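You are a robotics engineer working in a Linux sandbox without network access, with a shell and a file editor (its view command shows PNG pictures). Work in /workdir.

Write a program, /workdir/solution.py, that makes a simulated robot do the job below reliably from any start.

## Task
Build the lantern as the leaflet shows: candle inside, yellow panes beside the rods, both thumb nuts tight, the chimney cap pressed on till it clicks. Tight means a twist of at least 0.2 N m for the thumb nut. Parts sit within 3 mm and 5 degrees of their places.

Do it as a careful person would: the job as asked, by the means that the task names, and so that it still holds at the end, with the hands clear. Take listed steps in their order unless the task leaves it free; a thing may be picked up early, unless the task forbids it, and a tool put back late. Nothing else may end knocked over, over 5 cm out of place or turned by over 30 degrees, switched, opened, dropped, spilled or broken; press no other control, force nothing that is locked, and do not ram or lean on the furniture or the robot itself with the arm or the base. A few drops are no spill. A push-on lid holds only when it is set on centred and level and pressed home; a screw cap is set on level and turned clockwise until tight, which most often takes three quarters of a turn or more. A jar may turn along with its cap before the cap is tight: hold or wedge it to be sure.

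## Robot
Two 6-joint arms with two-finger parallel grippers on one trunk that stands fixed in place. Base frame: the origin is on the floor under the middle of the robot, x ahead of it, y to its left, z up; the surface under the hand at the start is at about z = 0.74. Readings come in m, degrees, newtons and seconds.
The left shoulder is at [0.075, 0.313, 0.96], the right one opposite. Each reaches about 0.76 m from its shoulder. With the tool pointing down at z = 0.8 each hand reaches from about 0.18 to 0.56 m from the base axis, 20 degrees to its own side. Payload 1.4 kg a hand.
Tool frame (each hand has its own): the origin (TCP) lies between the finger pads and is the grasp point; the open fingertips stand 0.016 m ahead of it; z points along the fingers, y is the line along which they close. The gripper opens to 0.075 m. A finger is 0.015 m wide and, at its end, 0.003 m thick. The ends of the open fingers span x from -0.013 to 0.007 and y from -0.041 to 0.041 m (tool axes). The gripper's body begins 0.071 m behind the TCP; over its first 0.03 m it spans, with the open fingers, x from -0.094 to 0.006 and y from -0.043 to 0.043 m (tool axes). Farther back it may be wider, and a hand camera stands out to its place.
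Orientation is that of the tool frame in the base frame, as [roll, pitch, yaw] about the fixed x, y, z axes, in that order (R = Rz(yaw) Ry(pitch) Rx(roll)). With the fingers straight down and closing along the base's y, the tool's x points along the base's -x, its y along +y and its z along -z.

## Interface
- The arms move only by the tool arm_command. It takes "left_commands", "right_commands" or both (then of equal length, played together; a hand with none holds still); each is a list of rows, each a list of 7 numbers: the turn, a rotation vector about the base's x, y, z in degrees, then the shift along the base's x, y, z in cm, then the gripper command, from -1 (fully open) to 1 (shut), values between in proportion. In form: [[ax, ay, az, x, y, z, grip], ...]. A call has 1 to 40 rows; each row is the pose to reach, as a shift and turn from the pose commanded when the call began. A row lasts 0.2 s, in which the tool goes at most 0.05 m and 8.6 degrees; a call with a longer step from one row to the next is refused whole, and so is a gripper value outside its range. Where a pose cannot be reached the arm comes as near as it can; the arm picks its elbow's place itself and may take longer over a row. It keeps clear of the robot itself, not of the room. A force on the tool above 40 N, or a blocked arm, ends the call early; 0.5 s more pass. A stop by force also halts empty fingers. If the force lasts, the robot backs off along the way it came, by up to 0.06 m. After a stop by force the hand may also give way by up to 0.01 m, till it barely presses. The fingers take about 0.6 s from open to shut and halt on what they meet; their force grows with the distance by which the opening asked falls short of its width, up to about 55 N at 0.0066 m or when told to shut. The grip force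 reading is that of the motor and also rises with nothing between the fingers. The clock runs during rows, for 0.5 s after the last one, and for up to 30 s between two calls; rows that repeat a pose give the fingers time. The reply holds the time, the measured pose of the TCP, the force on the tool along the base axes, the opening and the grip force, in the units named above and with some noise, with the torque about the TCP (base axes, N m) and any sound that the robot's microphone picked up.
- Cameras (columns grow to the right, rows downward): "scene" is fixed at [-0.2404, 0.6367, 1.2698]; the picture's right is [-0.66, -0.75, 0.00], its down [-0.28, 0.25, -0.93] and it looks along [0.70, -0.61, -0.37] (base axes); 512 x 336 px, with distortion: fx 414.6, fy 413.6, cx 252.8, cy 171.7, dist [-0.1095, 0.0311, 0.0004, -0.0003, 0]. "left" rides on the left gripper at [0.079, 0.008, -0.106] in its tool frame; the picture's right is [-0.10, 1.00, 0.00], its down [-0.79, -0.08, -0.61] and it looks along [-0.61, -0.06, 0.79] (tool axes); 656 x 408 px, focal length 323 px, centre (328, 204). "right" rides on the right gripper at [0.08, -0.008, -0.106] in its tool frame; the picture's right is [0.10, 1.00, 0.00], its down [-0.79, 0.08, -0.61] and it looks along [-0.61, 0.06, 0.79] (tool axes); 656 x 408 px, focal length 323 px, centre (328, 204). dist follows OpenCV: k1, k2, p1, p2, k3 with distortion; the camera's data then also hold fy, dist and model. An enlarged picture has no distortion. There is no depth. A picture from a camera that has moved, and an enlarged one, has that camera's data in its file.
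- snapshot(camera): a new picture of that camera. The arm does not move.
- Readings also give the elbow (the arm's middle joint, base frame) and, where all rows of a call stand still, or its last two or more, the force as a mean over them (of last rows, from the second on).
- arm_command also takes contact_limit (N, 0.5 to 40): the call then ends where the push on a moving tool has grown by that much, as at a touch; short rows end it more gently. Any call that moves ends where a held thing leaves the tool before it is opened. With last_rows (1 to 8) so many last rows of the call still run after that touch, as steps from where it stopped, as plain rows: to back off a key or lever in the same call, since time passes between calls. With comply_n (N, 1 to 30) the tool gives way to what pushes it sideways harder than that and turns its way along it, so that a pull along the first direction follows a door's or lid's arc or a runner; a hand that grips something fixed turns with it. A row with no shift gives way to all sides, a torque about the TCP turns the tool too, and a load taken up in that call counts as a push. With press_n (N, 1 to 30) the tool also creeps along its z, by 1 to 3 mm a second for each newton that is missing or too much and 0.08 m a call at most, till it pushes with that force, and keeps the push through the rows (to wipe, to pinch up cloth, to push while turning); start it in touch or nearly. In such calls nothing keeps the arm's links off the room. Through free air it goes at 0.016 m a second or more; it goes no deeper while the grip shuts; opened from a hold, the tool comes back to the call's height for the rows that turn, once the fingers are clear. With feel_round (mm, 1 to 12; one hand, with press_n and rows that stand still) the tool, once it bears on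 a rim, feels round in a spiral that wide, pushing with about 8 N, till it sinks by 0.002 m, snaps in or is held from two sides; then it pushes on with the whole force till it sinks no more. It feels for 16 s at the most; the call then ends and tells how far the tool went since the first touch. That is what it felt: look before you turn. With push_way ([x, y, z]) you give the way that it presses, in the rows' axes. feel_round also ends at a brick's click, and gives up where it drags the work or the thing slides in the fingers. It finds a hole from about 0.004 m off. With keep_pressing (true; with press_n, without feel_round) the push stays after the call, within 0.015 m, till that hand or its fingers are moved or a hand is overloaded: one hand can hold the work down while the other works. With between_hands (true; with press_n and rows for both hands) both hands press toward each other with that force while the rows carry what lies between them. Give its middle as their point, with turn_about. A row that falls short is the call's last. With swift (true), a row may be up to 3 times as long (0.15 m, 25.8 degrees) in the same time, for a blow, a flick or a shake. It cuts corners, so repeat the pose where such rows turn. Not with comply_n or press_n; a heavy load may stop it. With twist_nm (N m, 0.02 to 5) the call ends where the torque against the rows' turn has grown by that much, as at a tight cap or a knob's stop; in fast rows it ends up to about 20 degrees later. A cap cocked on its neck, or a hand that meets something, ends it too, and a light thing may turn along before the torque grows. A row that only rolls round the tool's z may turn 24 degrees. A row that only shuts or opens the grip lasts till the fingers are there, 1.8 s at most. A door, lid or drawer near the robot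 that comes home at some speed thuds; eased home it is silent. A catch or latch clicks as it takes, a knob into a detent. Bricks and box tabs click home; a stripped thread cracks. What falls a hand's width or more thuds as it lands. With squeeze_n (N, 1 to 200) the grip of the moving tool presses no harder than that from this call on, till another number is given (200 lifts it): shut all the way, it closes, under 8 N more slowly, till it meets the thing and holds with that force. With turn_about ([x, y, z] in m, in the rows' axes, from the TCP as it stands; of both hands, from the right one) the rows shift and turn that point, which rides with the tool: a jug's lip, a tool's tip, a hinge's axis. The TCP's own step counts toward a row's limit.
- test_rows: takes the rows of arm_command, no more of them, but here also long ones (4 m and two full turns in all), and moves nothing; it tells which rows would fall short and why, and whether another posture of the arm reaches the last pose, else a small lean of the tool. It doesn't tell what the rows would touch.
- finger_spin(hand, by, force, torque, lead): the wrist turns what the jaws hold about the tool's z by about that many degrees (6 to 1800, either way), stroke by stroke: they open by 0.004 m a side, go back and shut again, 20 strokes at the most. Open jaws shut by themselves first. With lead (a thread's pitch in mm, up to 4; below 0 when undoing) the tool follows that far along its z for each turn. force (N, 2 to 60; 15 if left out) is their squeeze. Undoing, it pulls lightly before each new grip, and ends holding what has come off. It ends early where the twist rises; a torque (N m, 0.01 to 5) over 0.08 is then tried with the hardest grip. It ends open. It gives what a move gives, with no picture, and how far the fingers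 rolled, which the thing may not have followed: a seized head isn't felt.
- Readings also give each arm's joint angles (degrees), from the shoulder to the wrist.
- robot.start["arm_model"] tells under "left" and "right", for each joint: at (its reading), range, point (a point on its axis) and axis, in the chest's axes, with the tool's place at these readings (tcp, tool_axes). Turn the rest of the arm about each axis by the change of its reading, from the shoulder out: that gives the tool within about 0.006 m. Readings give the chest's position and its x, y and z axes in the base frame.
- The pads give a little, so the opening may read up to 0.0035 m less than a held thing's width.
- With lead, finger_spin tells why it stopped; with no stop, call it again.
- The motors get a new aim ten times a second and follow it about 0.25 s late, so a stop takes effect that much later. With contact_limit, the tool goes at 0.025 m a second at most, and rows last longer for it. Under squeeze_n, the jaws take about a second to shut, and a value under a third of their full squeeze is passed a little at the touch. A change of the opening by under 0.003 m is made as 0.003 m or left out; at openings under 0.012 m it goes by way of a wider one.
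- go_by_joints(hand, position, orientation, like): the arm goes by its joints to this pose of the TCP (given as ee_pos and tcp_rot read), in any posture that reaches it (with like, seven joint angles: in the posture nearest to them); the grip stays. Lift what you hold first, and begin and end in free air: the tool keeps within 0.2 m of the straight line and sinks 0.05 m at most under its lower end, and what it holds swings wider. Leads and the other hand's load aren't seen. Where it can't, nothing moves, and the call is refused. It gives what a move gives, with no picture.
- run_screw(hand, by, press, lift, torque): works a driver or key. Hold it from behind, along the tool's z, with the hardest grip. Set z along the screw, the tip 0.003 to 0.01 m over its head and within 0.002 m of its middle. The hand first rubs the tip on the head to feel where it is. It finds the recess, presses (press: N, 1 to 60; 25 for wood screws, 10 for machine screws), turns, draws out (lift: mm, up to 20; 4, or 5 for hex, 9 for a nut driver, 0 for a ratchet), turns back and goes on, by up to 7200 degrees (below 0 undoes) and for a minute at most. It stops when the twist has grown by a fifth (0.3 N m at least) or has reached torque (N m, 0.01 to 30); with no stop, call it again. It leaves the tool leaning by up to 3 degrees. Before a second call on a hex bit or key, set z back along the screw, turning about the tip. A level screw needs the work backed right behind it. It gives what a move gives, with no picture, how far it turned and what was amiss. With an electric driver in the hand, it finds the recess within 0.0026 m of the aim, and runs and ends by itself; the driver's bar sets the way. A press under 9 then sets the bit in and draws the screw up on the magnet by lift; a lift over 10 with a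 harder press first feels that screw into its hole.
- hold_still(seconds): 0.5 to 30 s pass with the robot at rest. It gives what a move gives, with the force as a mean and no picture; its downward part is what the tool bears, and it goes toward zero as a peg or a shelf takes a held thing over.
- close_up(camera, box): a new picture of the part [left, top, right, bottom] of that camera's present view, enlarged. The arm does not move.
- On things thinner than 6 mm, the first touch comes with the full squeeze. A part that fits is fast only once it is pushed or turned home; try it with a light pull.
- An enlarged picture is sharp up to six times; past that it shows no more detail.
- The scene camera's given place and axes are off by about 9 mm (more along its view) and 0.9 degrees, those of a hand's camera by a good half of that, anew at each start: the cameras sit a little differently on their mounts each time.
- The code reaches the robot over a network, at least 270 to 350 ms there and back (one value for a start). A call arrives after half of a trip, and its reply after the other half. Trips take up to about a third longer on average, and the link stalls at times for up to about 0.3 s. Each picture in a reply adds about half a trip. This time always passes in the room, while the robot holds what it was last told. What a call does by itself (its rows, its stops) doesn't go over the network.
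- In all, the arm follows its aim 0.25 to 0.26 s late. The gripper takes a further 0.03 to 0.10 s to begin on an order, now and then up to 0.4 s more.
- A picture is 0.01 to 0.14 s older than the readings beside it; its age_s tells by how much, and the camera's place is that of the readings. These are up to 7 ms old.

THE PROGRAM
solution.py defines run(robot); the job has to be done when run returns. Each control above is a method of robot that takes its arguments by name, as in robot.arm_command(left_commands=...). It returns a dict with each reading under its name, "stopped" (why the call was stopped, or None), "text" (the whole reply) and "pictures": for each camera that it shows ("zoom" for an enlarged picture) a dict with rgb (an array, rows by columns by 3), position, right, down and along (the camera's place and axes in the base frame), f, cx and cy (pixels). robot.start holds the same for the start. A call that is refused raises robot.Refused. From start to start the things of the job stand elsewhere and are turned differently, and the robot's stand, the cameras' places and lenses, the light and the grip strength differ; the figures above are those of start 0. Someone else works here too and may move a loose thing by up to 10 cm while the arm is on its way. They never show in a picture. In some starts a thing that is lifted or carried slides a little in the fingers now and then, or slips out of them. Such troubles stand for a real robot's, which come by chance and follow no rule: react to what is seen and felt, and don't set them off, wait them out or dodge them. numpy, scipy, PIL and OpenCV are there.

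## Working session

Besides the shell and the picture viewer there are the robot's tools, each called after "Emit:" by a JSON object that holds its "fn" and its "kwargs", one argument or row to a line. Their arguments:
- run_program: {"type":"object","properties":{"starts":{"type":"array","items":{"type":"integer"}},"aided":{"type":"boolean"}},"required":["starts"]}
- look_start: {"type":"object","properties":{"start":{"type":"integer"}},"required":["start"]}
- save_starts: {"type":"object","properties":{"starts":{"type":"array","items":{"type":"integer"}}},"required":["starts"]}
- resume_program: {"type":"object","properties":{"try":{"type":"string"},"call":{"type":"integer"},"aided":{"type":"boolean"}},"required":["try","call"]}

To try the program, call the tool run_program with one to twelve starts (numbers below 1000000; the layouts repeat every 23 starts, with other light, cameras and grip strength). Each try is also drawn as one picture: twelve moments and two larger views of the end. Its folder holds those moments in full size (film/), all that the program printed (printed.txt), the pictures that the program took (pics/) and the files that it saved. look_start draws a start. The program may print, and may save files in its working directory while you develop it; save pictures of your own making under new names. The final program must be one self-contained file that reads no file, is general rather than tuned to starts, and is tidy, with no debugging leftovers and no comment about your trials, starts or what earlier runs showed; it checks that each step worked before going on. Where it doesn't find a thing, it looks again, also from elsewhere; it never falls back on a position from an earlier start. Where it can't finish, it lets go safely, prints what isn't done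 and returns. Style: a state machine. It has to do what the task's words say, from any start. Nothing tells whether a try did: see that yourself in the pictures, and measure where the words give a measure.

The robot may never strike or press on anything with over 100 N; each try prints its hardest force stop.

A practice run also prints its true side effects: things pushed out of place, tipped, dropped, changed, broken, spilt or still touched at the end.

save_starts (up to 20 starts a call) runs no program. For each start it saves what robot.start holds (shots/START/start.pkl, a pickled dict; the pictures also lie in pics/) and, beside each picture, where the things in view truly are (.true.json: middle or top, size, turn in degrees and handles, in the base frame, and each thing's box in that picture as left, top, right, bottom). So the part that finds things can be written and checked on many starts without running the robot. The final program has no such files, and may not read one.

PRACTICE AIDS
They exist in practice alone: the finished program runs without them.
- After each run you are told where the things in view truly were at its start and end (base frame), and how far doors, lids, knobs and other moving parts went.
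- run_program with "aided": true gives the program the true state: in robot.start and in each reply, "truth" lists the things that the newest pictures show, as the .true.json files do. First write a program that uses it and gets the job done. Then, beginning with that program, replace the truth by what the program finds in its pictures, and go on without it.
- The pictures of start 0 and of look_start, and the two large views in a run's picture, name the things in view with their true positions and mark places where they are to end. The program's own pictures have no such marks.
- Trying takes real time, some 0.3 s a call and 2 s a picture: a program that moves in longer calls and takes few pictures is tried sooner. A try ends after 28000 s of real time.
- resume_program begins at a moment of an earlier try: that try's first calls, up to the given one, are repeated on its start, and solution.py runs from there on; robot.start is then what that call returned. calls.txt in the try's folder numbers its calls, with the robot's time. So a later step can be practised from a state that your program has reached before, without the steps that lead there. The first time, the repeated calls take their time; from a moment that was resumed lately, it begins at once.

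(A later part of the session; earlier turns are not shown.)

Emit:
{"fn": "run_program", "kwargs": {
  "starts": [193,194,195,198,200],
  "aided": true
}}

```text
start 193: the program ran to its end; ended at 1570 s after 613 calls; force stops 0; side effects: none; picture: runs/039_start193/film.png
truly, at the start (base frame, m): lantern base middle [0.474, -0.024, 0.813], turned -109.0 degrees; grooved post middle [0.627, 0.155, 0.812], turned -86.0 degrees; grooved post middle [0.581, 0.152, 0.812], turned -86.0 degrees; grooved post middle [0.535, 0.148, 0.812], turned -86.0 degrees; grooved post middle [0.49, 0.145, 0.812], turned -86.0 degrees; red glass pane middle [0.618, 0.261, 0.802], turned -86.0 degrees; red glass pane middle [0.572, 0.257, 0.802], turned -86.0 degrees; yellow glass pane middle [0.529, 0.254, 0.802], turned -86.0 degrees; yellow glass pane middle [0.483, 0.251, 0.802], turned -86.0 degrees; pillar candle middle [0.503, -0.219, 0.78], turned -22.0 degrees; lantern roof middle [0.655, -0.337, 0.781], turned -167.0 degrees; thumb nut middle [0.43, -0.25, 0.747], turned 96.0 degrees; thumb nut middle [0.485, -0.337, 0.757], turned 90.0 degrees; chimney cap middle [0.412, -0.391, 0.752], turned 111.0 degrees; teal t-shirt middle [0.503, 0.489, 0.772], its own corners (two of the hem, then the upper outer ends) [[0.424, 0.485, 0.741], [0.496, 0.493, 0.741], [0.552, 0.391, 0.741], [0.448, 0.566, 0.741]], the middle of its top edge [0.587, 0.467, 0.745], 20% lying open; square parts board middle [0.56, -0.31, 0.745], turned -90.0 degrees
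truly, at the end (base frame, m): lantern base middle [0.283, -0.012, 0.813], turned -99.0 degrees; grooved post middle [0.241, 0.046, 0.808], turned 171.0 degrees; grooved post middle [0.225, -0.053, 0.808], turned 171.0 degrees; grooved post middle [0.339, 0.03, 0.808], turned -99.0 degrees; grooved post middle [0.324, -0.069, 0.808], turned 171.0 degrees; red glass pane middle [0.233, -0.004, 0.816], turned -99.0 degrees; red glass pane middle [0.332, -0.02, 0.816], turned -99.0 degrees; yellow glass pane middle [0.29, 0.038, 0.816], turned -9.0 degrees; yellow glass pane middle [0.274, -0.061, 0.816], turned -9.0 degrees; pillar candle middle [0.282, -0.011, 0.794], turned 43.0 degrees; lantern roof middle [0.282, -0.011, 0.901], turned -99.0 degrees; thumb nut middle [0.295, 0.067, 0.882], turned 35.0 degrees; thumb nut middle [0.27, -0.091, 0.882], turned 115.0 degrees; chimney cap middle [0.282, -0.011, 0.936], turned 176.0 degrees; teal t-shirt middle [0.503, 0.489, 0.772], its own corners (two of the hem, then the upper outer ends) [[0.424, 0.485, 0.741], [0.496, 0.493, 0.741], [0.552, 0.391, 0.741], [0.448, 0.566, 0.741]], the middle of its top edge [0.587, 0.467, 0.745], 20% lying open; square parts board middle [0.56, -0.31, 0.745], turned -90.0 degrees

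start 194: the program ran to its end; ended at 1604 s after 618 calls; force stops 0; side effects: none; picture: runs/039_start194/film.png
truly, at the start (base frame, m): lantern base middle [0.487, 0.007, 0.813], turned -124.0 degrees; grooved post middle [0.599, 0.184, 0.812], turned -95.0 degrees; grooved post middle [0.554, 0.188, 0.812], turned -95.0 degrees; grooved post middle [0.508, 0.192, 0.812], turned -95.0 degrees; grooved post middle [0.462, 0.196, 0.812], turned -95.0 degrees; red glass pane middle [0.607, 0.29, 0.802], turned -95.0 degrees; red glass pane middle [0.561, 0.294, 0.802], turned -95.0 degrees; yellow glass pane middle [0.519, 0.298, 0.802], turned -95.0 degrees; yellow glass pane middle [0.473, 0.302, 0.802], turned -95.0 degrees; pillar candle middle [0.483, -0.23, 0.78], turned 42.0 degrees; lantern roof middle [0.595, -0.26, 0.781], turned -90.0 degrees; thumb nut middle [0.39, -0.253, 0.747], turned -32.0 degrees; thumb nut middle [0.485, -0.287, 0.757], turned 90.0 degrees; chimney cap middle [0.518, -0.417, 0.752], turned -177.0 degrees; striped cloth middle [0.477, -0.565, 0.761], its own corners [[0.583, -0.551, 0.753], [0.55, -0.643, 0.741], [0.472, -0.616, 0.788], [0.414, -0.469, 0.741]], 25% lying open; teal t-shirt middle [0.503, 0.539, 0.772], its own corners (two of the hem, then the upper outer ends) [[0.424, 0.535, 0.741], [0.496, 0.543, 0.741], [0.552, 0.441, 0.741], [0.448, 0.616, 0.741]], the middle of its top edge [0.587, 0.517, 0.745], 20% lying open
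truly, at the end (base frame, m): lantern base middle [0.286, -0.015, 0.813], turned -105.0 degrees; grooved post middle [0.251, 0.046, 0.808], turned -105.0 degrees; grooved post middle [0.225, -0.051, 0.808], turned 165.0 degrees; grooved post middle [0.347, 0.02, 0.808], turned -105.0 degrees; grooved post middle [0.321, -0.077, 0.808], turned -105.0 degrees; red glass pane middle [0.238, -0.003, 0.816], turned 75.0 degrees; red glass pane middle [0.334, -0.028, 0.816], turned 75.0 degrees; yellow glass pane middle [0.299, 0.033, 0.816], turned 165.0 degrees; yellow glass pane middle [0.273, -0.064, 0.816], turned 165.0 degrees; pillar candle middle [0.285, -0.015, 0.794], turned 112.0 degrees; lantern roof middle [0.286, -0.015, 0.901], turned -104.0 degrees; thumb nut middle [0.307, 0.062, 0.882], turned 91.0 degrees; thumb nut middle [0.266, -0.093, 0.882], turned 110.0 degrees; chimney cap middle [0.286, -0.015, 0.936], turned -103.0 degrees; pane stand middle [0.539, 0.255, 0.757], turned -95.0 degrees; square parts board middle [0.56, -0.26, 0.745], turned -90.0 degrees

start 195: the program ran to its end; ended at 1784 s after 744 calls; force stops 0; side effects: none; picture: runs/039_start195/film.png
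truly, at the start (base frame, m): lantern base middle [0.498, -0.049, 0.813], turned -79.0 degrees; grooved post middle [0.595, 0.124, 0.812], turned -101.0 degrees; grooved post middle [0.549, 0.132, 0.812], turned -101.0 degrees; grooved post middle [0.504, 0.141, 0.812], turned -101.0 degrees; grooved post middle [0.459, 0.149, 0.812], turned -101.0 degrees; red glass pane middle [0.613, 0.228, 0.802], turned -101.0 degrees; red glass pane middle [0.568, 0.237, 0.802], turned -101.0 degrees; yellow glass pane middle [0.526, 0.245, 0.802], turned -101.0 degrees; yellow glass pane middle [0.48, 0.253, 0.802], turned -101.0 degrees; pillar candle middle [0.429, -0.198, 0.77], turned -148.0 degrees; lantern roof middle [0.614, -0.35, 0.781], turned -101.0 degrees; thumb nut middle [0.39, -0.312, 0.747], turned 171.0 degrees; thumb nut middle [0.485, -0.337, 0.757], turned 90.0 degrees; chimney cap middle [0.478, -0.418, 0.762], turned -95.0 degrees; square parts board middle [0.56, -0.31, 0.745], turned -90.0 degrees; teal t-shirt middle [0.503, 0.489, 0.772], its own corners (two of the hem, then the upper outer ends) [[0.424, 0.485, 0.741], [0.496, 0.493, 0.741], [0.552, 0.391, 0.741], [0.448, 0.566, 0.741]], the middle of its top edge [0.587, 0.466, 0.745], 20% lying open
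truly, at the end (base frame, m): lantern base middle [0.29, -0.021, 0.813], turned -90.0 degrees; grooved post middle [0.24, 0.029, 0.808], turned -179.0 degrees; grooved post middle [0.339, 0.03, 0.808], turned -180.0 degrees; grooved post middle [0.24, -0.071, 0.808], turned -180.0 degrees; grooved post middle [0.34, -0.07, 0.808], turned -180.0 degrees; red glass pane middle [0.24, -0.021, 0.816], turned 90.0 degrees; red glass pane middle [0.339, -0.021, 0.816], turned 90.0 degrees; yellow glass pane middle [0.289, 0.03, 0.816], turned -179.0 degrees; yellow glass pane middle [0.29, -0.071, 0.816], turned -180.0 degrees; pillar candle middle [0.289, -0.021, 0.794], turned -140.0 degrees; lantern roof middle [0.289, -0.022, 0.901], turned -90.0 degrees; thumb nut middle [0.289, 0.059, 0.882], turned 86.0 degrees; thumb nut middle [0.29, -0.101, 0.882], turned 73.0 degrees; chimney cap middle [0.289, -0.022, 0.936], turned -17.0 degrees; pane stand middle [0.541, 0.202, 0.757], turned -100.0 degrees; teal t-shirt middle [0.503, 0.489, 0.772], its own corners (two of the hem, then the upper outer ends) [[0.424, 0.485, 0.741], [0.496, 0.493, 0.741], [0.552, 0.391, 0.741], [0.448, 0.566, 0.741]], the middle of its top edge [0.587, 0.466, 0.745], 20% lying open

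start 198: the program ran to its end; ended at 510 s after 207 calls; force stops 0; side effects: none; picture: runs/039_start198/film.png
truly, at the start (base frame, m): lantern base middle [0.499, -0.075, 0.813], turned -100.0 degrees; grooved post middle [0.601, 0.148, 0.812], turned -83.0 degrees; grooved post middle [0.555, 0.143, 0.812], turned -83.0 degrees; grooved post middle [0.51, 0.137, 0.812], turned -83.0 degrees; grooved post middle [0.464, 0.132, 0.812], turned -83.0 degrees; red glass pane middle [0.587, 0.253, 0.802], turned -83.0 degrees; red glass pane middle [0.541, 0.248, 0.802], turned -83.0 degrees; yellow glass pane middle [0.499, 0.242, 0.802], turned -83.0 degrees; yellow glass pane middle [0.453, 0.237, 0.802], turned -83.0 degrees; pillar candle middle [0.38, -0.184, 0.77], turned 10.0 degrees; lantern roof middle [0.595, -0.31, 0.781], turned -90.0 degrees; thumb nut middle [0.432, -0.276, 0.747], turned -155.0 degrees; thumb nut middle [0.485, -0.337, 0.757], turned 90.0 degrees; chimney cap middle [0.392, -0.426, 0.752], turned -77.0 degrees; teal t-shirt middle [0.503, 0.489, 0.772], its own corners (two of the hem, then the upper outer ends) [[0.424, 0.485, 0.741], [0.496, 0.493, 0.741], [0.552, 0.391, 0.741], [0.448, 0.566, 0.741]], the middle of its top edge [0.587, 0.466, 0.745], 20% lying open; square parts board middle [0.56, -0.31, 0.745], turned -90.0 degrees
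truly, at the end (base frame, m): lantern base middle [0.273, -0.025, 0.813], turned -105.0 degrees; grooved post middle [0.425, 0.055, 0.747], turned 104.0 degrees; grooved post middle [0.211, -0.06, 0.808], turned 165.0 degrees; grooved post middle [0.334, 0.011, 0.808], turned -105.0 degrees; grooved post middle [0.308, -0.086, 0.808], turned -105.0 degrees; red glass pane middle [0.5, 0.26, 0.802], turned -85.0 degrees; red glass pane middle [0.454, 0.256, 0.802], turned -85.0 degrees; yellow glass pane middle [0.409, 0.252, 0.802], turned -85.0 degrees; yellow glass pane middle [0.363, 0.247, 0.802], turned -85.0 degrees; pillar candle middle [0.272, -0.025, 0.794], turned -18.0 degrees; lantern roof middle [0.595, -0.31, 0.781], turned -90.0 degrees; thumb nut middle [0.432, -0.276, 0.747], turned -155.0 degrees; thumb nut middle [0.485, -0.337, 0.757], turned 90.0 degrees; chimney cap middle [0.392, -0.426, 0.752], turned -77.0 degrees; pane stand middle [0.437, 0.214, 0.757], turned -85.0 degrees; teal t-shirt middle [0.503, 0.489, 0.772], its own corners (two of the hem, then the upper outer ends) [[0.424, 0.485, 0.741], [0.496, 0.493, 0.741], [0.552, 0.391, 0.741], [0.448, 0.566, 0.741]], the middle of its top edge [0.587, 0.466, 0.745], 20% lying open

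start 200: the program ran to its end; ended at 1681 s after 636 calls; force stops 0; side effects: none; picture: runs/039_start200/film.png
truly, at the start (base frame, m): lantern base middle [0.502, 0.045, 0.813], turned -79.0 degrees; grooved post middle [0.605, 0.256, 0.812], turned -90.0 degrees; grooved post middle [0.559, 0.255, 0.812], turned -90.0 degrees; grooved post middle [0.513, 0.255, 0.812], turned -90.0 degrees; grooved post middle [0.467, 0.255, 0.812], turned -90.0 degrees; red glass pane middle [0.603, 0.362, 0.802], turned -90.0 degrees; red glass pane middle [0.557, 0.361, 0.802], turned -90.0 degrees; yellow glass pane middle [0.514, 0.361, 0.802], turned -90.0 degrees; yellow glass pane middle [0.468, 0.361, 0.802], turned -90.0 degrees; pillar candle middle [0.419, -0.115, 0.77], turned 134.0 degrees; lantern roof middle [0.653, -0.293, 0.781], turned 165.0 degrees; thumb nut middle [0.37, -0.173, 0.747], turned 93.0 degrees; thumb nut middle [0.507, -0.259, 0.757], turned 87.0 degrees; chimney cap middle [0.473, -0.352, 0.757], turned 154.0 degrees; teal t-shirt middle [0.503, 0.589, 0.772], its own corners (two of the hem, then the upper outer ends) [[0.424, 0.585, 0.741], [0.496, 0.593, 0.741], [0.552, 0.491, 0.741], [0.448, 0.666, 0.741]], the middle of its top edge [0.587, 0.566, 0.745], 20% lying open; pane stand middle [0.536, 0.321, 0.757], turned -90.0 degrees
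truly, at the end (base frame, m): lantern base middle [0.28, -0.019, 0.813], turned -82.0 degrees; grooved post middle [0.223, 0.023, 0.808], turned -172.0 degrees; grooved post middle [0.322, 0.037, 0.808], turned -172.0 degrees; grooved post middle [0.237, -0.076, 0.808], turned -172.0 degrees; grooved post middle [0.336, -0.062, 0.808], turned -172.0 degrees; red glass pane middle [0.23, -0.026, 0.816], turned 98.0 degrees; red glass pane middle [0.329, -0.012, 0.816], turned 98.0 degrees; yellow glass pane middle [0.272, 0.03, 0.816], turned -172.0 degrees; yellow glass pane middle [0.287, -0.069, 0.816], turned -172.0 degrees; pillar candle middle [0.28, -0.019, 0.794], turned 155.0 degrees; lantern roof middle [0.279, -0.019, 0.901], turned -82.0 degrees; thumb nut middle [0.269, 0.06, 0.882], turned -174.0 degrees; thumb nut middle [0.291, -0.098, 0.882], turned 77.0 degrees; chimney cap middle [0.279, -0.019, 0.936], turned 84.0 degrees; pane stand middle [0.536, 0.319, 0.757], turned -89.0 degrees; striped cloth middle [0.476, -0.515, 0.76], its own corners [[0.583, -0.501, 0.753], [0.55, -0.593, 0.741], [0.469, -0.564, 0.767], [0.415, -0.42, 0.741]], 27% lying open
```

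```bash
cd /workdir; grep 'TROUBLE' runs/039_start*/trace.txt | cut -c1-200; grep -v 'anchor\|poised' runs/039_start198/trace.txt | tail -75 | cut -c1-200
```

```text
runs/039_start195/trace.txt:128 t313 TROUBLE fetch stopped in row 6 (left hand): the held thing left the tool; the commanded pose is now the measured one
runs/039_start198/trace.txt:194 t482 TROUBLE insert stopped in row 5 (left hand): the held thing left the tool; the commanded pose is now the measured one
runs/039_start198/trace.txt:207 t509 TROUBLE regrip no way to take the post
runs/039_start198/trace.txt:207 t509 TROUBLE regrip no way to take the post
runs/039_start198/trace.txt:207 t509 TROUBLE regrip no way to take the post
runs/039_start198/trace.txt:207 t509 TROUBLE regrip no way to take the post
runs/039_start198/trace.txt:207 t509 TROUBLE regrip no way to take the post
runs/039_start198/trace.txt:207 t509 TROUBLE regrip no way to take the post
runs/039_start198/trace.txt:207 t509 TROUBLE regrip no way to take the post
runs/039_start200/trace.txt:570 t1484 TROUBLE fetch the cap is not where it was
runs/039_start200/trace.txt:593 t1559 TROUBLE insert the cap is not seen in the fingers
143 t350 lowered [0.0732 0.0361 8.1176] [-0.01, 0.01, -0.04, 0.05, 0.05, 0.04]
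145 t350 observe post share 0.94 n 383 [[340.7  15.2 753.3] yaw -14.6 lean 0.2] [-0.03  0.19  0.09  0.15 -0.03  0.04] vs truth [ 0.7 -0.2  0.3] tilt 0 
146 t354 pushed [-0.1497  0.2213 -0.3506] [-0.11, -0.36, -0.61, 1.05, 0.23, 0.13]
146 t354/429/61 ===== leave 
151 t358 observe post share 0.91 n 495 [[340.7  15.2 746.2] yaw -14.7 lean 0.1] [-0.16  0.18  0.19 -0.06  0.04 -0.03] vs truth [-0.   0.1  0.2] tilt 0 
151 t358/438/62 ===== choose 
151 t358/438/63 ===== fetch post
153 t367 refresh rack share 0.97 n 510 [[530.5 210.6 740.1] yaw 7.3 lean 0.3] [-0.32 -0.1  -0.36 -0.06  0.19  0.08]
154 t372 at grasp [ 1.16  0.5  -0.43  0.03  0.25  0.14]
156 t374 shut 0.0133 [ 1.21  0.09 -0.45  0.03  0.26  0.14]
157 t376/453/64 ===== insert 
161 t402 observe post share 0.97 n 418 [[220.5 -57.9 779.4] yaw -104.3 lean 0.6] [-1.47  0.02 -2.33 -0.11 -0.01  0.31] vs truth [ 0.7 -0.4  0.4] tilt 0 
165 t416 lowered [0.329  0.0034 6.3415] [0.0, 0.52, -0.39, 0.19, 0.03, -0.07]
167 t416 observe post share 0.95 n 369 [[218.6 -56.5 751.9] yaw -104.9 lean 0.6] [-0.03 -0.55  0.15 -0.    0.32 -0.32] vs truth [ 0.9 -0.2 -0.1] tilt 1 
168 t419 pushed [-0.7323 -0.3676  0.8538] [-0.12, -0.15, -1.41, 1.99, 0.01, -0.03]
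168 t419/528/81 ===== leave 
173 t424 observe post share 0.94 n 503 [[218.3 -56.7 746.1] yaw -104.7 lean 0.2] [ 0.07 -0.37  0.11  0.04 -0.18 -0.14] vs truth [ 0.6 -0.5  0.1] tilt 0 
173 t424/538/83 ===== choose 
173 t424/538/83 ===== draw_rack 
175 t436 refresh rack share 0.95 n 549 [[532.  210.6 739.7] yaw 7.4 lean 0.1] [ 1.44 -0.2  -0.36  0.   -0.42  0.1 ]
176 t440 at grasp [-1.06 -0.59 -0.01  0.13 -0.43  0.2 ]
178 t443 shut 0.0318 [ 0.23 -0.43 -1.    0.04 -0.03  0.11]
179 t445 slide [[507.9 213.  740.1] yaw 7.3 lean 0.2] 4.672 [ 3.62  0.52  0.6  -0.21  0.4   0.92] [0.0318]
180 t447 slide [[485.3 215.3 740. ] yaw 7.3 lean 0.2] 4.47 [ 2.16  0.63  0.3  -0.18  0.46  1.22] [0.0318]
181 t449 slide [[462.6 217.7 740. ] yaw 7.3 lean 0.1] 4.125 [ 3.67  1.16  0.52 -0.14  0.51  1.52] [0.0318]
182 t450 slide [[440. 220. 740.] yaw 7.3 lean 0.0] 4.05 [ 0.62  1.07  0.19 -0.19  0.58  1.63] [0.0318]
186 t455 refresh rack share 0.95 n 527 [[442.9 218.9 739.8] yaw 5.7 lean 0.2] [ 3.35 -2.53 -0.17 -0.06 -0.19 -1.56]
186 t455/572/85 ===== choose 
186 t455/573/85 ===== fetch post
188 t462 refresh rack share 0.98 n 384 [[443.5 219.  739.9] yaw 5.7 lean 0.4] [ 0.59  0.04  0.09  0.06  0.6  -0.  ]
189 t466 at grasp [-0.66  0.46 -0.22 -0.02  0.06 -0.04]
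191 t469 shut 0.0133 [-0.57  0.57 -0.25 -0.02  0.06 -0.04]
192 t471/589/86 ===== insert 
194 t482 TROUBLE insert stopped in row 5 (left hand): the held thing left the tool; the commanded pose is now the measured one
194 t482/607/93 ===== recover 
197 t487/611/93 ===== find 
201 t493 seen_at post share 0.19 n 865 [[519.8 171.2 739.8] yaw 4.9 lean 2.4] [ 2.22 10.86 -9.64  1.7  -2.16 -0.76] 0.03615
203 t501 candidates ['post'] [(0.15, [416.0, 58.0, 747.0])]
207 t509 identify post share 0.99 n 1066 [[490.8  75.  747.9] yaw -145.2 lean 89.6]  [(0.99, 'post', 90), (0.99, 'post', 90), (np.float64(0.06), 'post', 1), (np.float64(0.05), 'post', 1)]
207 t509 found post [[490.8  75.  747.9] yaw -145.2 lean 89.6]
207 t509/635/99 ===== choose 
207 t509/635/100 ===== regrip post
207 t509 TROUBLE regrip no way to take the post
207 t509/636/101 ===== recover 
207 t509/636/101 ===== find 
207 t509/636/101 ===== choose 
207 t509/637/101 ===== regrip post
207 t509 TROUBLE regrip no way to take the post
207 t509/637/102 ===== recover 
207 t509/637/102 ===== find 
207 t509/637/102 ===== choose 
207 t509/638/102 ===== regrip post
207 t509 TROUBLE regrip no way to take the post
207 t509/639/103 ===== recover 
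207 t509/639/103 ===== find 
207 t509/639/103 ===== choose 
207 t509/639/103 ===== regrip post
207 t509 TROUBLE regrip no way to take the post
207 t509/640/104 ===== recover 
207 t509/640/104 ===== find 
207 t509/640/104 ===== choose 
207 t509/640/105 ===== regrip post
207 t509 TROUBLE regrip no way to take the post
207 t509/641/106 ===== recover 
207 t509/641/106 ===== find 
207 t509/641/106 ===== choose 
207 t509/641/106 ===== regrip post
207 t509 TROUBLE regrip no way to take the post
207 t509/642/107 ===== recover 
207 t509/642/107 ===== find 
207 t509/642/107 ===== choose 
207 t509/643/107 ===== regrip post
207 t509 TROUBLE regrip no way to take the post
207 t509/644/108 ===== recover 
207 t509 END
```

View /workdir/runs/039_start198/film.png

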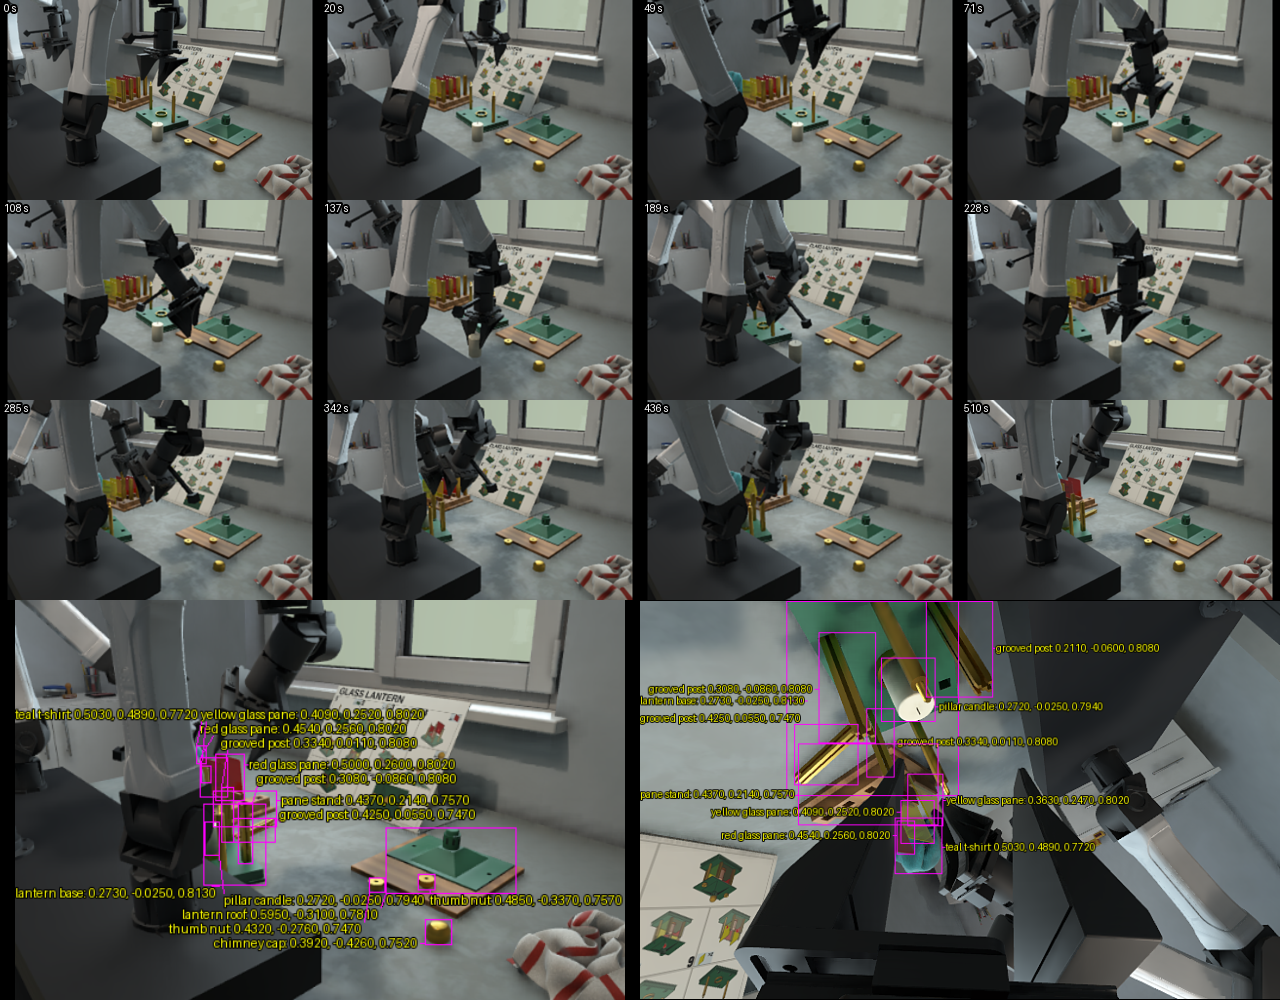

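```bash
cd /workdir; for f in $(grep -l "left the tool" runs/*/replies.txt); do d=$(dirname $f); echo "== $d"; grep -n "left the tool" $f | cut -c1-60; grep -a "left the tool" -B12 $d/trace.txt | grep -a "===== fetch\|===== regrip\|left the tool" | cut -c1-110; done; ls -d runs/0[2-3]* | wc -l; for d in runs/0{27,28,29,30,33,34,35,36,37,38,39}*; do echo -n "$(basename $d):$(grep -ac ' shut ' $d/trace.txt) "; done
```

```text
== runs/016_start0
62:#62 arm_command {'left_commands': 31} t: 149.1 | left_ee_
<run_path>.Trouble: the left arm stopped: stopped in row 30 (left hand): the held thing left the tool; the com
== runs/017_start0
26:#82 arm_command {'left_commands': 8} t: 169.9 | left_ee_p
<run_path>.Trouble: the left arm stopped: stopped in row 4 (left hand): the held thing left the tool; the comm
== runs/026_start0
196:#196 arm_command {'right_commands': 20, 'twist_nm': 0.12
221:#221 arm_command {'left_commands': 21, 'twist_nm': 0.12}
245:#245 arm_command {'left_commands': 21, 'twist_nm': 0.12}
270:#270 arm_command {'left_commands': 19, 'twist_nm': 0.12}
196 t557 twist stop stopped in row 11 (right hand): the held thing left the tool; the commanded pose is now th
196 t557 TROUBLE tighten stopped in row 11 (right hand): the held thing left the tool; the commanded pose is n
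204 t573 ===== fetch nut
221 t628 twist stop stopped in row 16 (left hand): the held thing left the tool; the commanded pose is now the
221 t628 TROUBLE tighten stopped in row 16 (left hand): the held thing left the tool; the commanded pose is no
228 t638 ===== fetch nut
245 t699 twist stop stopped in row 17 (left hand): the held thing left the tool; the commanded pose is now the
245 t699 TROUBLE tighten stopped in row 17 (left hand): the held thing left the tool; the commanded pose is no
252 t709 ===== fetch nut
270 t763 twist stop stopped in row 3 (left hand): the held thing left the tool; the commanded pose is now the 
270 t763 TROUBLE tighten stopped in row 3 (left hand): the held thing left the tool; the commanded pose is now
== runs/027_start0
78:#78 arm_command {'right_commands': 19} t: 183.5 | left_ee
192:#192 arm_command {'right_commands': 13, 'twist_nm': 0.15
202:#202 arm_command {'right_commands': 19} t: 497.8 | left_
70 t159 ===== fetch roof
78 t184 TROUBLE insert stopped in row 5 (right hand): the held thing left the tool; the commanded pose is now 
192 t462 twist stop stopped in row 11 (right hand): the held thing left the tool; the commanded pose is now th
202 t498 TROUBLE tighten stopped in row 19 (right hand): the held thing left the tool; the commanded pose is n
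== runs/027_start2
186:#186 arm_command {'right_commands': 13, 'twist_nm': 0.15
289:#289 arm_command {'right_commands': 13, 'twist_nm': 0.15
186 t459 twist stop stopped in row 12 (right hand): the held thing left the tool; the commanded pose is now th
289 t738 twist stop stopped in row 11 (right hand): the held thing left the tool; the commanded pose is now th
== runs/029_start24
150:#150 arm_command {'right_commands': 3} t: 354.2 | left_e
150 t354 TROUBLE press stopped in row 3 (right hand): the held thing left the tool; the commanded pose is now 
== runs/029_start7
81:#81 arm_command {'right_commands': 5} t: 247.7 | left_ee_
75 t214 ===== regrip candle
81 t248 TROUBLE regrip stopped in row 5 (right hand): the held thing left the tool; the commanded pose is now 
== runs/030_start12
764:#764 arm_command {'right_commands': 3} t: 1879.0 | left_
== runs/034_start155
631:#631 arm_command {'right_commands': 3} t: 1556.2 | left_
== runs/034_start159
365:#365 arm_command {'right_commands': 5} t: 883.1 | left_e
358 t854/1162/154 ===== fetch nut
365 t883 TROUBLE fetch stopped in row 5 (right hand): the held thing left the tool; the commanded pose is now 
== runs/036_start138
186:#186 arm_command {'right_commands': 5} t: 461.7 | left_e
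<run_path>.Trouble: stopped in row 5 (right hand): the held thing left the tool; the commanded pose is now the
== runs/037_start164
668:#668 arm_command {'right_commands': 3} t: 1627.0 | left_
== runs/037_start182
311:#311 arm_command {'right_commands': 23} t: 769.4 | left_
303 t737/960/142 ===== fetch roof
311 t769 TROUBLE insert stopped in row 5 (right hand): the held thing left the tool; the commanded pose is now
== runs/038_start186
603:#603 arm_command {'right_commands': 3} t: 1526.6 | left_
== runs/038_start190
615:#615 arm_command {'right_commands': 2} t: 1562.7 | left_
== runs/039_start193
598:#598 arm_command {'right_commands': 3} t: 1517.7 | left_
== runs/039_start195
128:#128 arm_command {'left_commands': 6} t: 312.7 | left_ee
122 t293/360/60 ===== fetch post
128 t313 TROUBLE fetch stopped in row 6 (left hand): the held thing left the tool; the commanded pose is now t
== runs/039_start198
194:#194 arm_command {'left_commands': 23} t: 481.9 | left_e
186 t455/573/85 ===== fetch post
194 t482 TROUBLE insert stopped in row 5 (left hand): the held thing left the tool; the commanded pose is now 
68
027_start0:5 027_start2:6 028_start1:4 028_start13:10 029_start24:5 029_start7:18 030_start12:21 030_start3:0 033_start120:19 033_start122:19 033_start130:17 033_start136:10 034_start141:16 034_start151:17 034_start155:18 034_start159:39 035_start138:4 035_start146:5 036_start138:4 036_start146:3 037_start161:17 037_start164:17 037_start169:17 037_start182:20 038_start185:17 038_start186:17 038_start188:19 038_start190:17 039_start193:17 039_start194:17 039_start195:18 039_start198:9 039_start200:18 
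```

```bash
cd /workdir; cat src/65_finding.py
```

```text
# ---------------------------------------------------------------- finding things

REGION = vec(0.14, -0.62), vec(0.72, 0.6)
# Places from which a hand looks round: x, y, heading and tilt.
LOOKOUTS = {"left": [(0.28, 0.24, -8, 27), (0.29, 0.16, -20, 14), (0.29, 0.36, 5, 18), (0.24, 0.2, -30, 0)],
            "right": [(0.28, -0.17, 5, 26), (0.3, -0.16, 5, 13), (0.3, -0.34, 0, 18), (0.24, -0.2, 30, 0)]}
# How a pane may stand where grooves hide and guide its sides: about home, or at any height.
IN_GROOVES = [spread(vec(0.7, 0.5, z) * MM, vec(0.2, 0.5, 0.2)) for z in (2, 8)]


def attitudes(kind, step):
    """The ways in which a part may lie."""
    spins = np.arange(0, kind.spin or 1, step)
    found = [turn(Z * spin) for spin in spins]
    for lean in kind.leans[1:]:
        headings = np.arange(0, 1 if lean == 180 else 360, step if lean > 45 else 2 * step)
        found += [turn(Z * way) @ turn(Y * lean) for way in headings]
    return found


def spots_of(kind, picture, within):
    """Spots in the patches of a part's colour that a picture shows within a mask."""
    height, least = TABLE + min(kind.shape.extent[2], 0.03), min(0.2 * kind.shape.radius ** 2, 3e-4)
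    mask = (picture.colours[kind.colours[0]] & within).astype(np.uint8)
    mask = cv2.morphologyEx(mask, cv2.MORPH_OPEN, np.ones((3, 3), np.uint8))
    labels = cv2.connectedComponents(mask)[1]
    v, u = np.nonzero(labels)
    spots, labels = picture.at_height(np.column_stack([u, v]), height), labels[v, u]
    areas = picture.local(spots)[:, 2] ** 3 / (picture.eye[2] - height) / picture.f ** 2
    inside = ((spots[:, :2] > REGION[0]) & (spots[:, :2] < REGION[1])).all(1)
    found = []
    for label in np.nonzero(np.bincount(labels, areas * inside) > least)[0]:
        patch, area = spots[inside & (labels == label)], areas[inside & (labels == label)]
        cells = ((patch - patch.min(0)) // 0.065).astype(int) @ (1, 100, 0)
        found += [patch[cells == cell].mean(0) for cell in np.unique(cells)
                  if area[cells == cell].sum() > least]
    return found


class Finder(Workplace):
    """Finds things in the pictures of the hand cameras and keeps the calibration up to date."""

    def see_fingers(self, arm):
        """Learn how the camera sits on the hand, against another background if need be."""
        given, shape = self.calibration.given_mounts[arm.hand], hand_shape(arm.opening)
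        guesses = [pose(vec(x, 0, z) * MM) for x, z in itertools.product((-8, 0, 8), range(-14, 15, 7))]
        for number in range(len(LOOKOUTS[arm.hand])):
            picture = Picture(self.robot.snapshot(camera=arm.hand)["pictures"][arm.hand], given, 0.05 * MM)
            starts = best_first(search(picture, shape, guesses, 40, 4, keep_height=False))[:6]
            fit = max((fit_edges([picture], shape, np.eye(4), spread(5 * MM, 0.35), [start], (20, 12, 6, 3))
                       for _, start in starts), key=lambda fit: fit.share)
            note("fingers", [picture], shape, fit)  #DBG
            if fit.share > 0.8:
                return self.calibration.see_fingers(arm.hand, inverse(given) @ fit.pose, fit.info)
            self.look_round(arm, number)
        raise Trouble(f"the {arm.hand} fingers are not seen well")

    def look_round(self, arm, number):
        """Go to a lookout and take a picture."""
        x, y, yaw, tilt = LOOKOUTS[arm.hand][number]
        self.travel(arm, pose((x, y, 1.0 + 0.002 * tilt), tool_axes(yaw, tilt)))
        picture = self.look(arm)
        picture.blockers = self.blockers(arm, ())
        return picture

    def floor(self, spot):
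        """The height of what lies under a spot."""
        for name, top in (("base", 24), ("board", 10), ("rack", 10)):
            for thing in self.named(name):
                if not thing.lost and (np.abs(apply(inverse(thing.pose), spot)[:2]) < thing.shape.extent[:2]).all():
                    return TABLE + top * MM
        return TABLE

    def resting(self, picture, shape, R, spot):
        """The pose of a part that is turned by R, rests on what is under it and is seen at a spot."""
        corners = (shape.corners - shape.middle) @ R.T
        foot = corners[corners[:, 2] < corners[:, 2].min() + 0.3 * MM].mean(0)
        pixel = picture.pixels(spot)
        spot = picture.at_height(pixel, TABLE + 5 * MM - foot[2])
        spot = picture.at_height(pixel, self.floor(spot + foot) - foot[2])
        return pose(spot - R @ shape.middle, R)

    def doubt(self, arm, T, shift, angle):
        """The covariance of a thing's seen pose, with so much doubt of its own."""
        return self.calibration.doubt(arm.hand, arm.q, T) + spread(shift, angle)

    def find_large(self, arm, picture, kind, shape):
        """The best fit of one of the large, upright things in a picture."""
        guesses, within = [], picture.unclaimed()
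        for spot in spots_of(kind, picture, within):
            place = vec(*spot[:2], self.floor(spot))
            guesses += [pose(place, R) for R in attitudes(kind, 10)]
        found = best_first(search(picture, shape, guesses, 54, 3))[:30]
        found = best_first([(score * picture.coloured(shape, T, kind.colours, within), T)
                            for score, T in found])
        best = None
        for _, T in found[:4]:
            tilt = 4 if shape is ROOF else 1
            doubt = self.doubt(arm, T, vec(12, 12, 3 * tilt) * MM, vec(tilt, tilt, 5))
            fit = locate(picture, shape, T, doubt, rounds=2)
            if picture.coloured(shape, fit.pose, kind.colours, within) > 0.55 and fit.count > 40:
                best = max(best or fit, fit, key=lambda f: f.share)
                if best.share > 0.88:
                    break
        note(f"large {kind.name}", [picture], shape, best)  #DBG
        return best

    def frame(self, thing, without=None):
        """A thing with what stands firmly on it: the things, and their joint shape."""
        things = [thing, *(other for other in self.group(thing)
                           if other not in (thing, without) and other.shape in (POST, ROOF))]
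        shape = Shape(thing.shape.smooth)
        for other in things:
            shape.add(other.shape, np.eye(4) if other is thing else other.local)
        return things, shape

    def anchor(self, arm, picture, without=None):
        """Place a picture by the base that it shows, and learn from the difference."""
        things, shape = self.frame(self.base, without)
        picture.blockers, picture.slack = self.blockers(arm, things), 0.1 * MM
        doubt = self.doubt(arm, self.base.pose, 0, 0)
        fit = locate(picture, shape, self.base.pose, doubt, rounds=5)
        good = fit.share > 0.73 and fit.count > 60
        note("anchor", [picture], shape, fit, step_between(self.base.pose, fit.pose), Quiet((self.base.pose, doubt)))  #DBG
        if good:
            seen = inverse(picture.place) @ fit.pose
            self.calibration.see_base(arm.hand, arm.q, seen, fit.info)
            picture.place = self.base.pose @ inverse(seen)
        picture.slack = 0.25 * MM if good else 1.5 * MM
        return good

    def lookouts(self, first):
        """Pictures from one lookout after the other, by the given arm first, if its hand is empty."""
        for arm in (first, self.other(first)):
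            for number in range(0 if arm.held else len(LOOKOUTS[arm.hand])):
                yield arm, self.look_round(arm, number)

    def find_base(self):
        base, shape = self.base, self.frame(self.base)[1]
        seen = self.find_fixture(self.right, base.kind, shape, base)
        before = yaw_of(base.pose)
        self.calibration.place_base(flat_pose(*seen[:2, 3], TABLE, before + wrap(yaw_of(seen) - before, 180)), 15 * MM, 4)

    def view_base(self, arm, swing_by, elevation):
        things, shape = self.frame(self.base)
        points = apply(self.base.pose, shape.corners)
        azimuth = heading(self.base.centre - ROOTS[arm.hand]) + swing_by
        self.travel(arm, self.vantage(arm, things, points, 0.3, elevation, azimuth))
        return self.anchor(arm, self.look(arm, points, 2))

    def find_fixture(self, first, kind, shape, stale=None):
        """The pose of a large thing; stale is that thing, if it was known to be somewhere else."""
        best, share = None, 0.66
        for arm, picture in self.lookouts(first):
            picture.blockers = self.blockers(arm, self.group(stale) if stale else ())
            fit = self.find_large(arm, picture, kind, shape)
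            if fit and fit.share > share:
                spot = picture.at_height(picture.pixels(origin(fit.pose)), TABLE)
                best, share = fit.pose if shape is ROOF else flat_pose(*spot, yaw_of(fit.pose)), fit.share
            if share > 0.75:
                break
        if best is None:
            raise Trouble(f"the {kind.name} is nowhere to be seen")
        return best

    def seen_at(self, kind, T):
        """Where two views show a part that is thought to be near the pose T; None if they don't."""
        shape, spot = kind.shape, apply(T, kind.shape.middle)
        arm = self.nearest_arm(spot)
        pictures = self.two_views(arm, spot, shape.radius + 15 * MM, [])
        doubt = self.doubt(arm, T, 0, 0) + (IN_GROOVES[0] if shape is PANE else spread(4 * MM, 2))
        starts = [locate(picture, shape, T, doubt, 0.8).pose for picture in pictures]
        fit = fit_edges(pictures, shape, T, doubt, starts, (6, 4, 3))
        coloured = max(picture.coloured(shape, fit.pose, kind.colours, picture.clear > 0) for picture in pictures)
        note(f"seen_at {kind.name}", pictures, shape, fit, step_between(T, fit.pose), coloured)  #DBG
        return fit.pose if fit.share > 0.72 and fit.count > 25 and coloured > 0.2 else None

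    def nearest_arm(self, spot):
        return min(self.arms, key=lambda arm: length(spot - ROOTS[arm.hand]) + bool(arm.held))

    def two_views(self, arm, spot, radius, tried):
        points = spot + radius * np.vstack([np.eye(3), -np.eye(3)]) * (0.4, 0.4, 0.1) + Z * 5 * MM
        pictures = []
        for elevation in (54, 36):
            self.travel(arm, self.vantage(arm, (), points, 0.24, elevation, tried=tried))
            picture = self.look(arm, spot + 2.5 * (points - spot), 3.5)
            picture.blockers = self.blockers(arm, ())
            pictures.append(picture)
            tried.append(unit(spot - picture.eye))
        return pictures

    def candidates(self, picture, kinds):
        """Where small parts of these kinds may be, likeliest first."""
        found = []
        for kind in kinds:
            within = picture.clear > 0 if kind.shape is CANDLE else picture.unclaimed()
            for spot in spots_of(kind, picture, within):
                guesses = [self.resting(picture, kind.shape, R, spot) for R in attitudes(kind, 30)]
                reach = 0.8 * kind.shape.radius * picture.f / length(spot - picture.eye)
                for score, T in best_first(search(picture, kind.shape, guesses, reach, 1))[:3]:
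                    score *= picture.coloured(kind.shape, T, kind.colours, within)
                    found.append((score, apply(T, kind.shape.middle)))
        spots = []
        for score, spot in best_first(found):
            if score > 0.03 and all(length(spot - other) > 25 * MM for _, other in spots):
                spots.append((score, spot))
        say("candidates", [kind.name for kind in kinds], [(round(float(s), 2), (p * 1e3).round().tolist()) for s, p in spots[:5]]) if kinds and "robot" in DEV else 0  #DBG
        return [spot for _, spot in spots]

    def identify(self, pictures, kinds, spot):
        """The part that two views of a spot show: its kind and its fit."""
        tried = []
        for kind in kinds:
            shape, turns, found = kind.shape, attitudes(kind, 15), []
            for picture in pictures:
                guesses = [self.resting(picture, shape, R, spot) for R in turns]
                pixels_per_metre = picture.f / length(spot - picture.eye)
                scale = int(np.clip(shape.radius * pixels_per_metre / 20, 2, 4))
                found.append(search(picture, shape, guesses, 0.025 * pixels_per_metre, scale))
            ranked = best_first([(sum(score for score, _ in views), [T for _, T in views])
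                                 for views in zip(*found)])
            for lean in kind.leans:
                for _, starts in [entry for entry in ranked if abs(lean_of(entry[1][0]) - lean) < 1][:2]:
                    doubt = spread(6 * MM, vec(1, 1, 8) * (10 if lean % 180 else 1))
                    fit = fit_edges(pictures, shape, between(*starts, 0.5), doubt, starts, (12, 8, 5, 3))
                    coloured = max(picture.coloured(shape, fit.pose, kind.colours, picture.clear > 0)
                                   for picture in pictures)
                    tried.append((fit.share * min(1, 2 * coloured) + 0.03 * (lean == 0), kind, fit))
        score, kind, fit = best_first(tried)[0]
        note(f"identify {kind.name}", pictures, kind.shape, fit, Quiet((spot,)), [(round(s, 2), k.name, round(lean_of(f.pose))) for s, k, f in best_first(tried)[:5]])  #DBG
        return score, kind, fit.pose

    def examine(self, spot, kinds):
        """Look closely at a spot; gives the part that lies there, or None."""
        arm, tried = self.nearest_arm(spot), []
        for _ in range(2):
            pictures = self.two_views(arm, spot, max(kind.shape.radius for kind in kinds) + 15 * MM, tried)
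            score, kind, T = self.identify(pictures, kinds, spot)
            if score > 0.76:
                return Thing(kind, squared(kind, wick_up(pictures, T) if kind.shape is CANDLE else T))
            if score < 0.6:
                break
            spot = apply(T, kind.shape.middle)
        return None

    def find_small(self, wanted):
        """Look for parts, given as a list of names with one entry for each, till all are found."""
        wanted, examined = list(wanted), []
        for _, picture in self.lookouts(self.left if "post" in wanted else self.right):
            for colour in ("brass", "white", "red"):
                kinds = [KINDS[name] for name in sorted(set(wanted)) if KINDS[name].colours[0] == colour]
                spots = [spot for spot in self.candidates(picture, kinds)
                         if sum(length(spot - old) < 20 * MM for old in examined) < 2]
                for spot in spots[:1 + sum(KINDS[name] in kinds for name in wanted)]:
                    if not any(kind.name in wanted for kind in kinds):
                        break
                    if any(length(spot - thing.centre) < 20 * MM for thing in self.things):
                        continue
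                    examined.append(spot)
                    thing = self.examine(spot, kinds)
                    if thing and thing.kind.name in wanted and not any(
                            length(thing.centre - other.centre) < 12 * MM for other in self.things):
                        wanted.remove(thing.kind.name)
                        self.things.append(thing)
                        say("found", thing.kind.name, thing.pose)  #DBG
            if not wanted:
                return
        raise Trouble(f"not to be seen: {', '.join(wanted)}")


def squared(kind, T):
    """The same pose of a round part, but with its y axis level."""
    axis = T[:3, 2]
    if kind.spin or abs(axis[2]) > 0.9999:
        return T
    across = unit(np.cross(Z, axis))
    return pose(origin(T), np.column_stack([np.cross(across, axis), across, axis]))


def wick_up(pictures, T):
    """Of a candle's two poses, end for end, the one in which the pictures show its wick."""
    def evidence(P):
        wick = apply(P, [(0, 0, z * MM) for z in np.linspace(60.5, 65, 6)])
        seen = []
        for picture in pictures:
            pixels = picture.pixels(wick)
            shown = picture.shows(pixels) & ~hidden(picture.eye, wick, [*picture.blockers, Blocker(CANDLE, P, 0)])
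            if shown.sum() > 3:
                size = int(3 * MM * picture.f / length(wick[0] - picture.eye)) | 1
                light = picture.tones[:, :, 0]
                around = cv2.morphologyEx(light, cv2.MORPH_CLOSE, np.ones((size, size)))
                thin = cv2.dilate(1 - (light + 0.01) / (around + 0.01), np.ones((size, size)))
                seen.append(np.median(sample(thin, pixels[shown][None])))
        return np.mean(seen) if seen else 0.46
    flipped = T @ pose(2 * CANDLE.middle, turn(Y * 180))
    say("wick", evidence(T), evidence(flipped), T)  #DBG
    return max(T, flipped, key=evidence)
```

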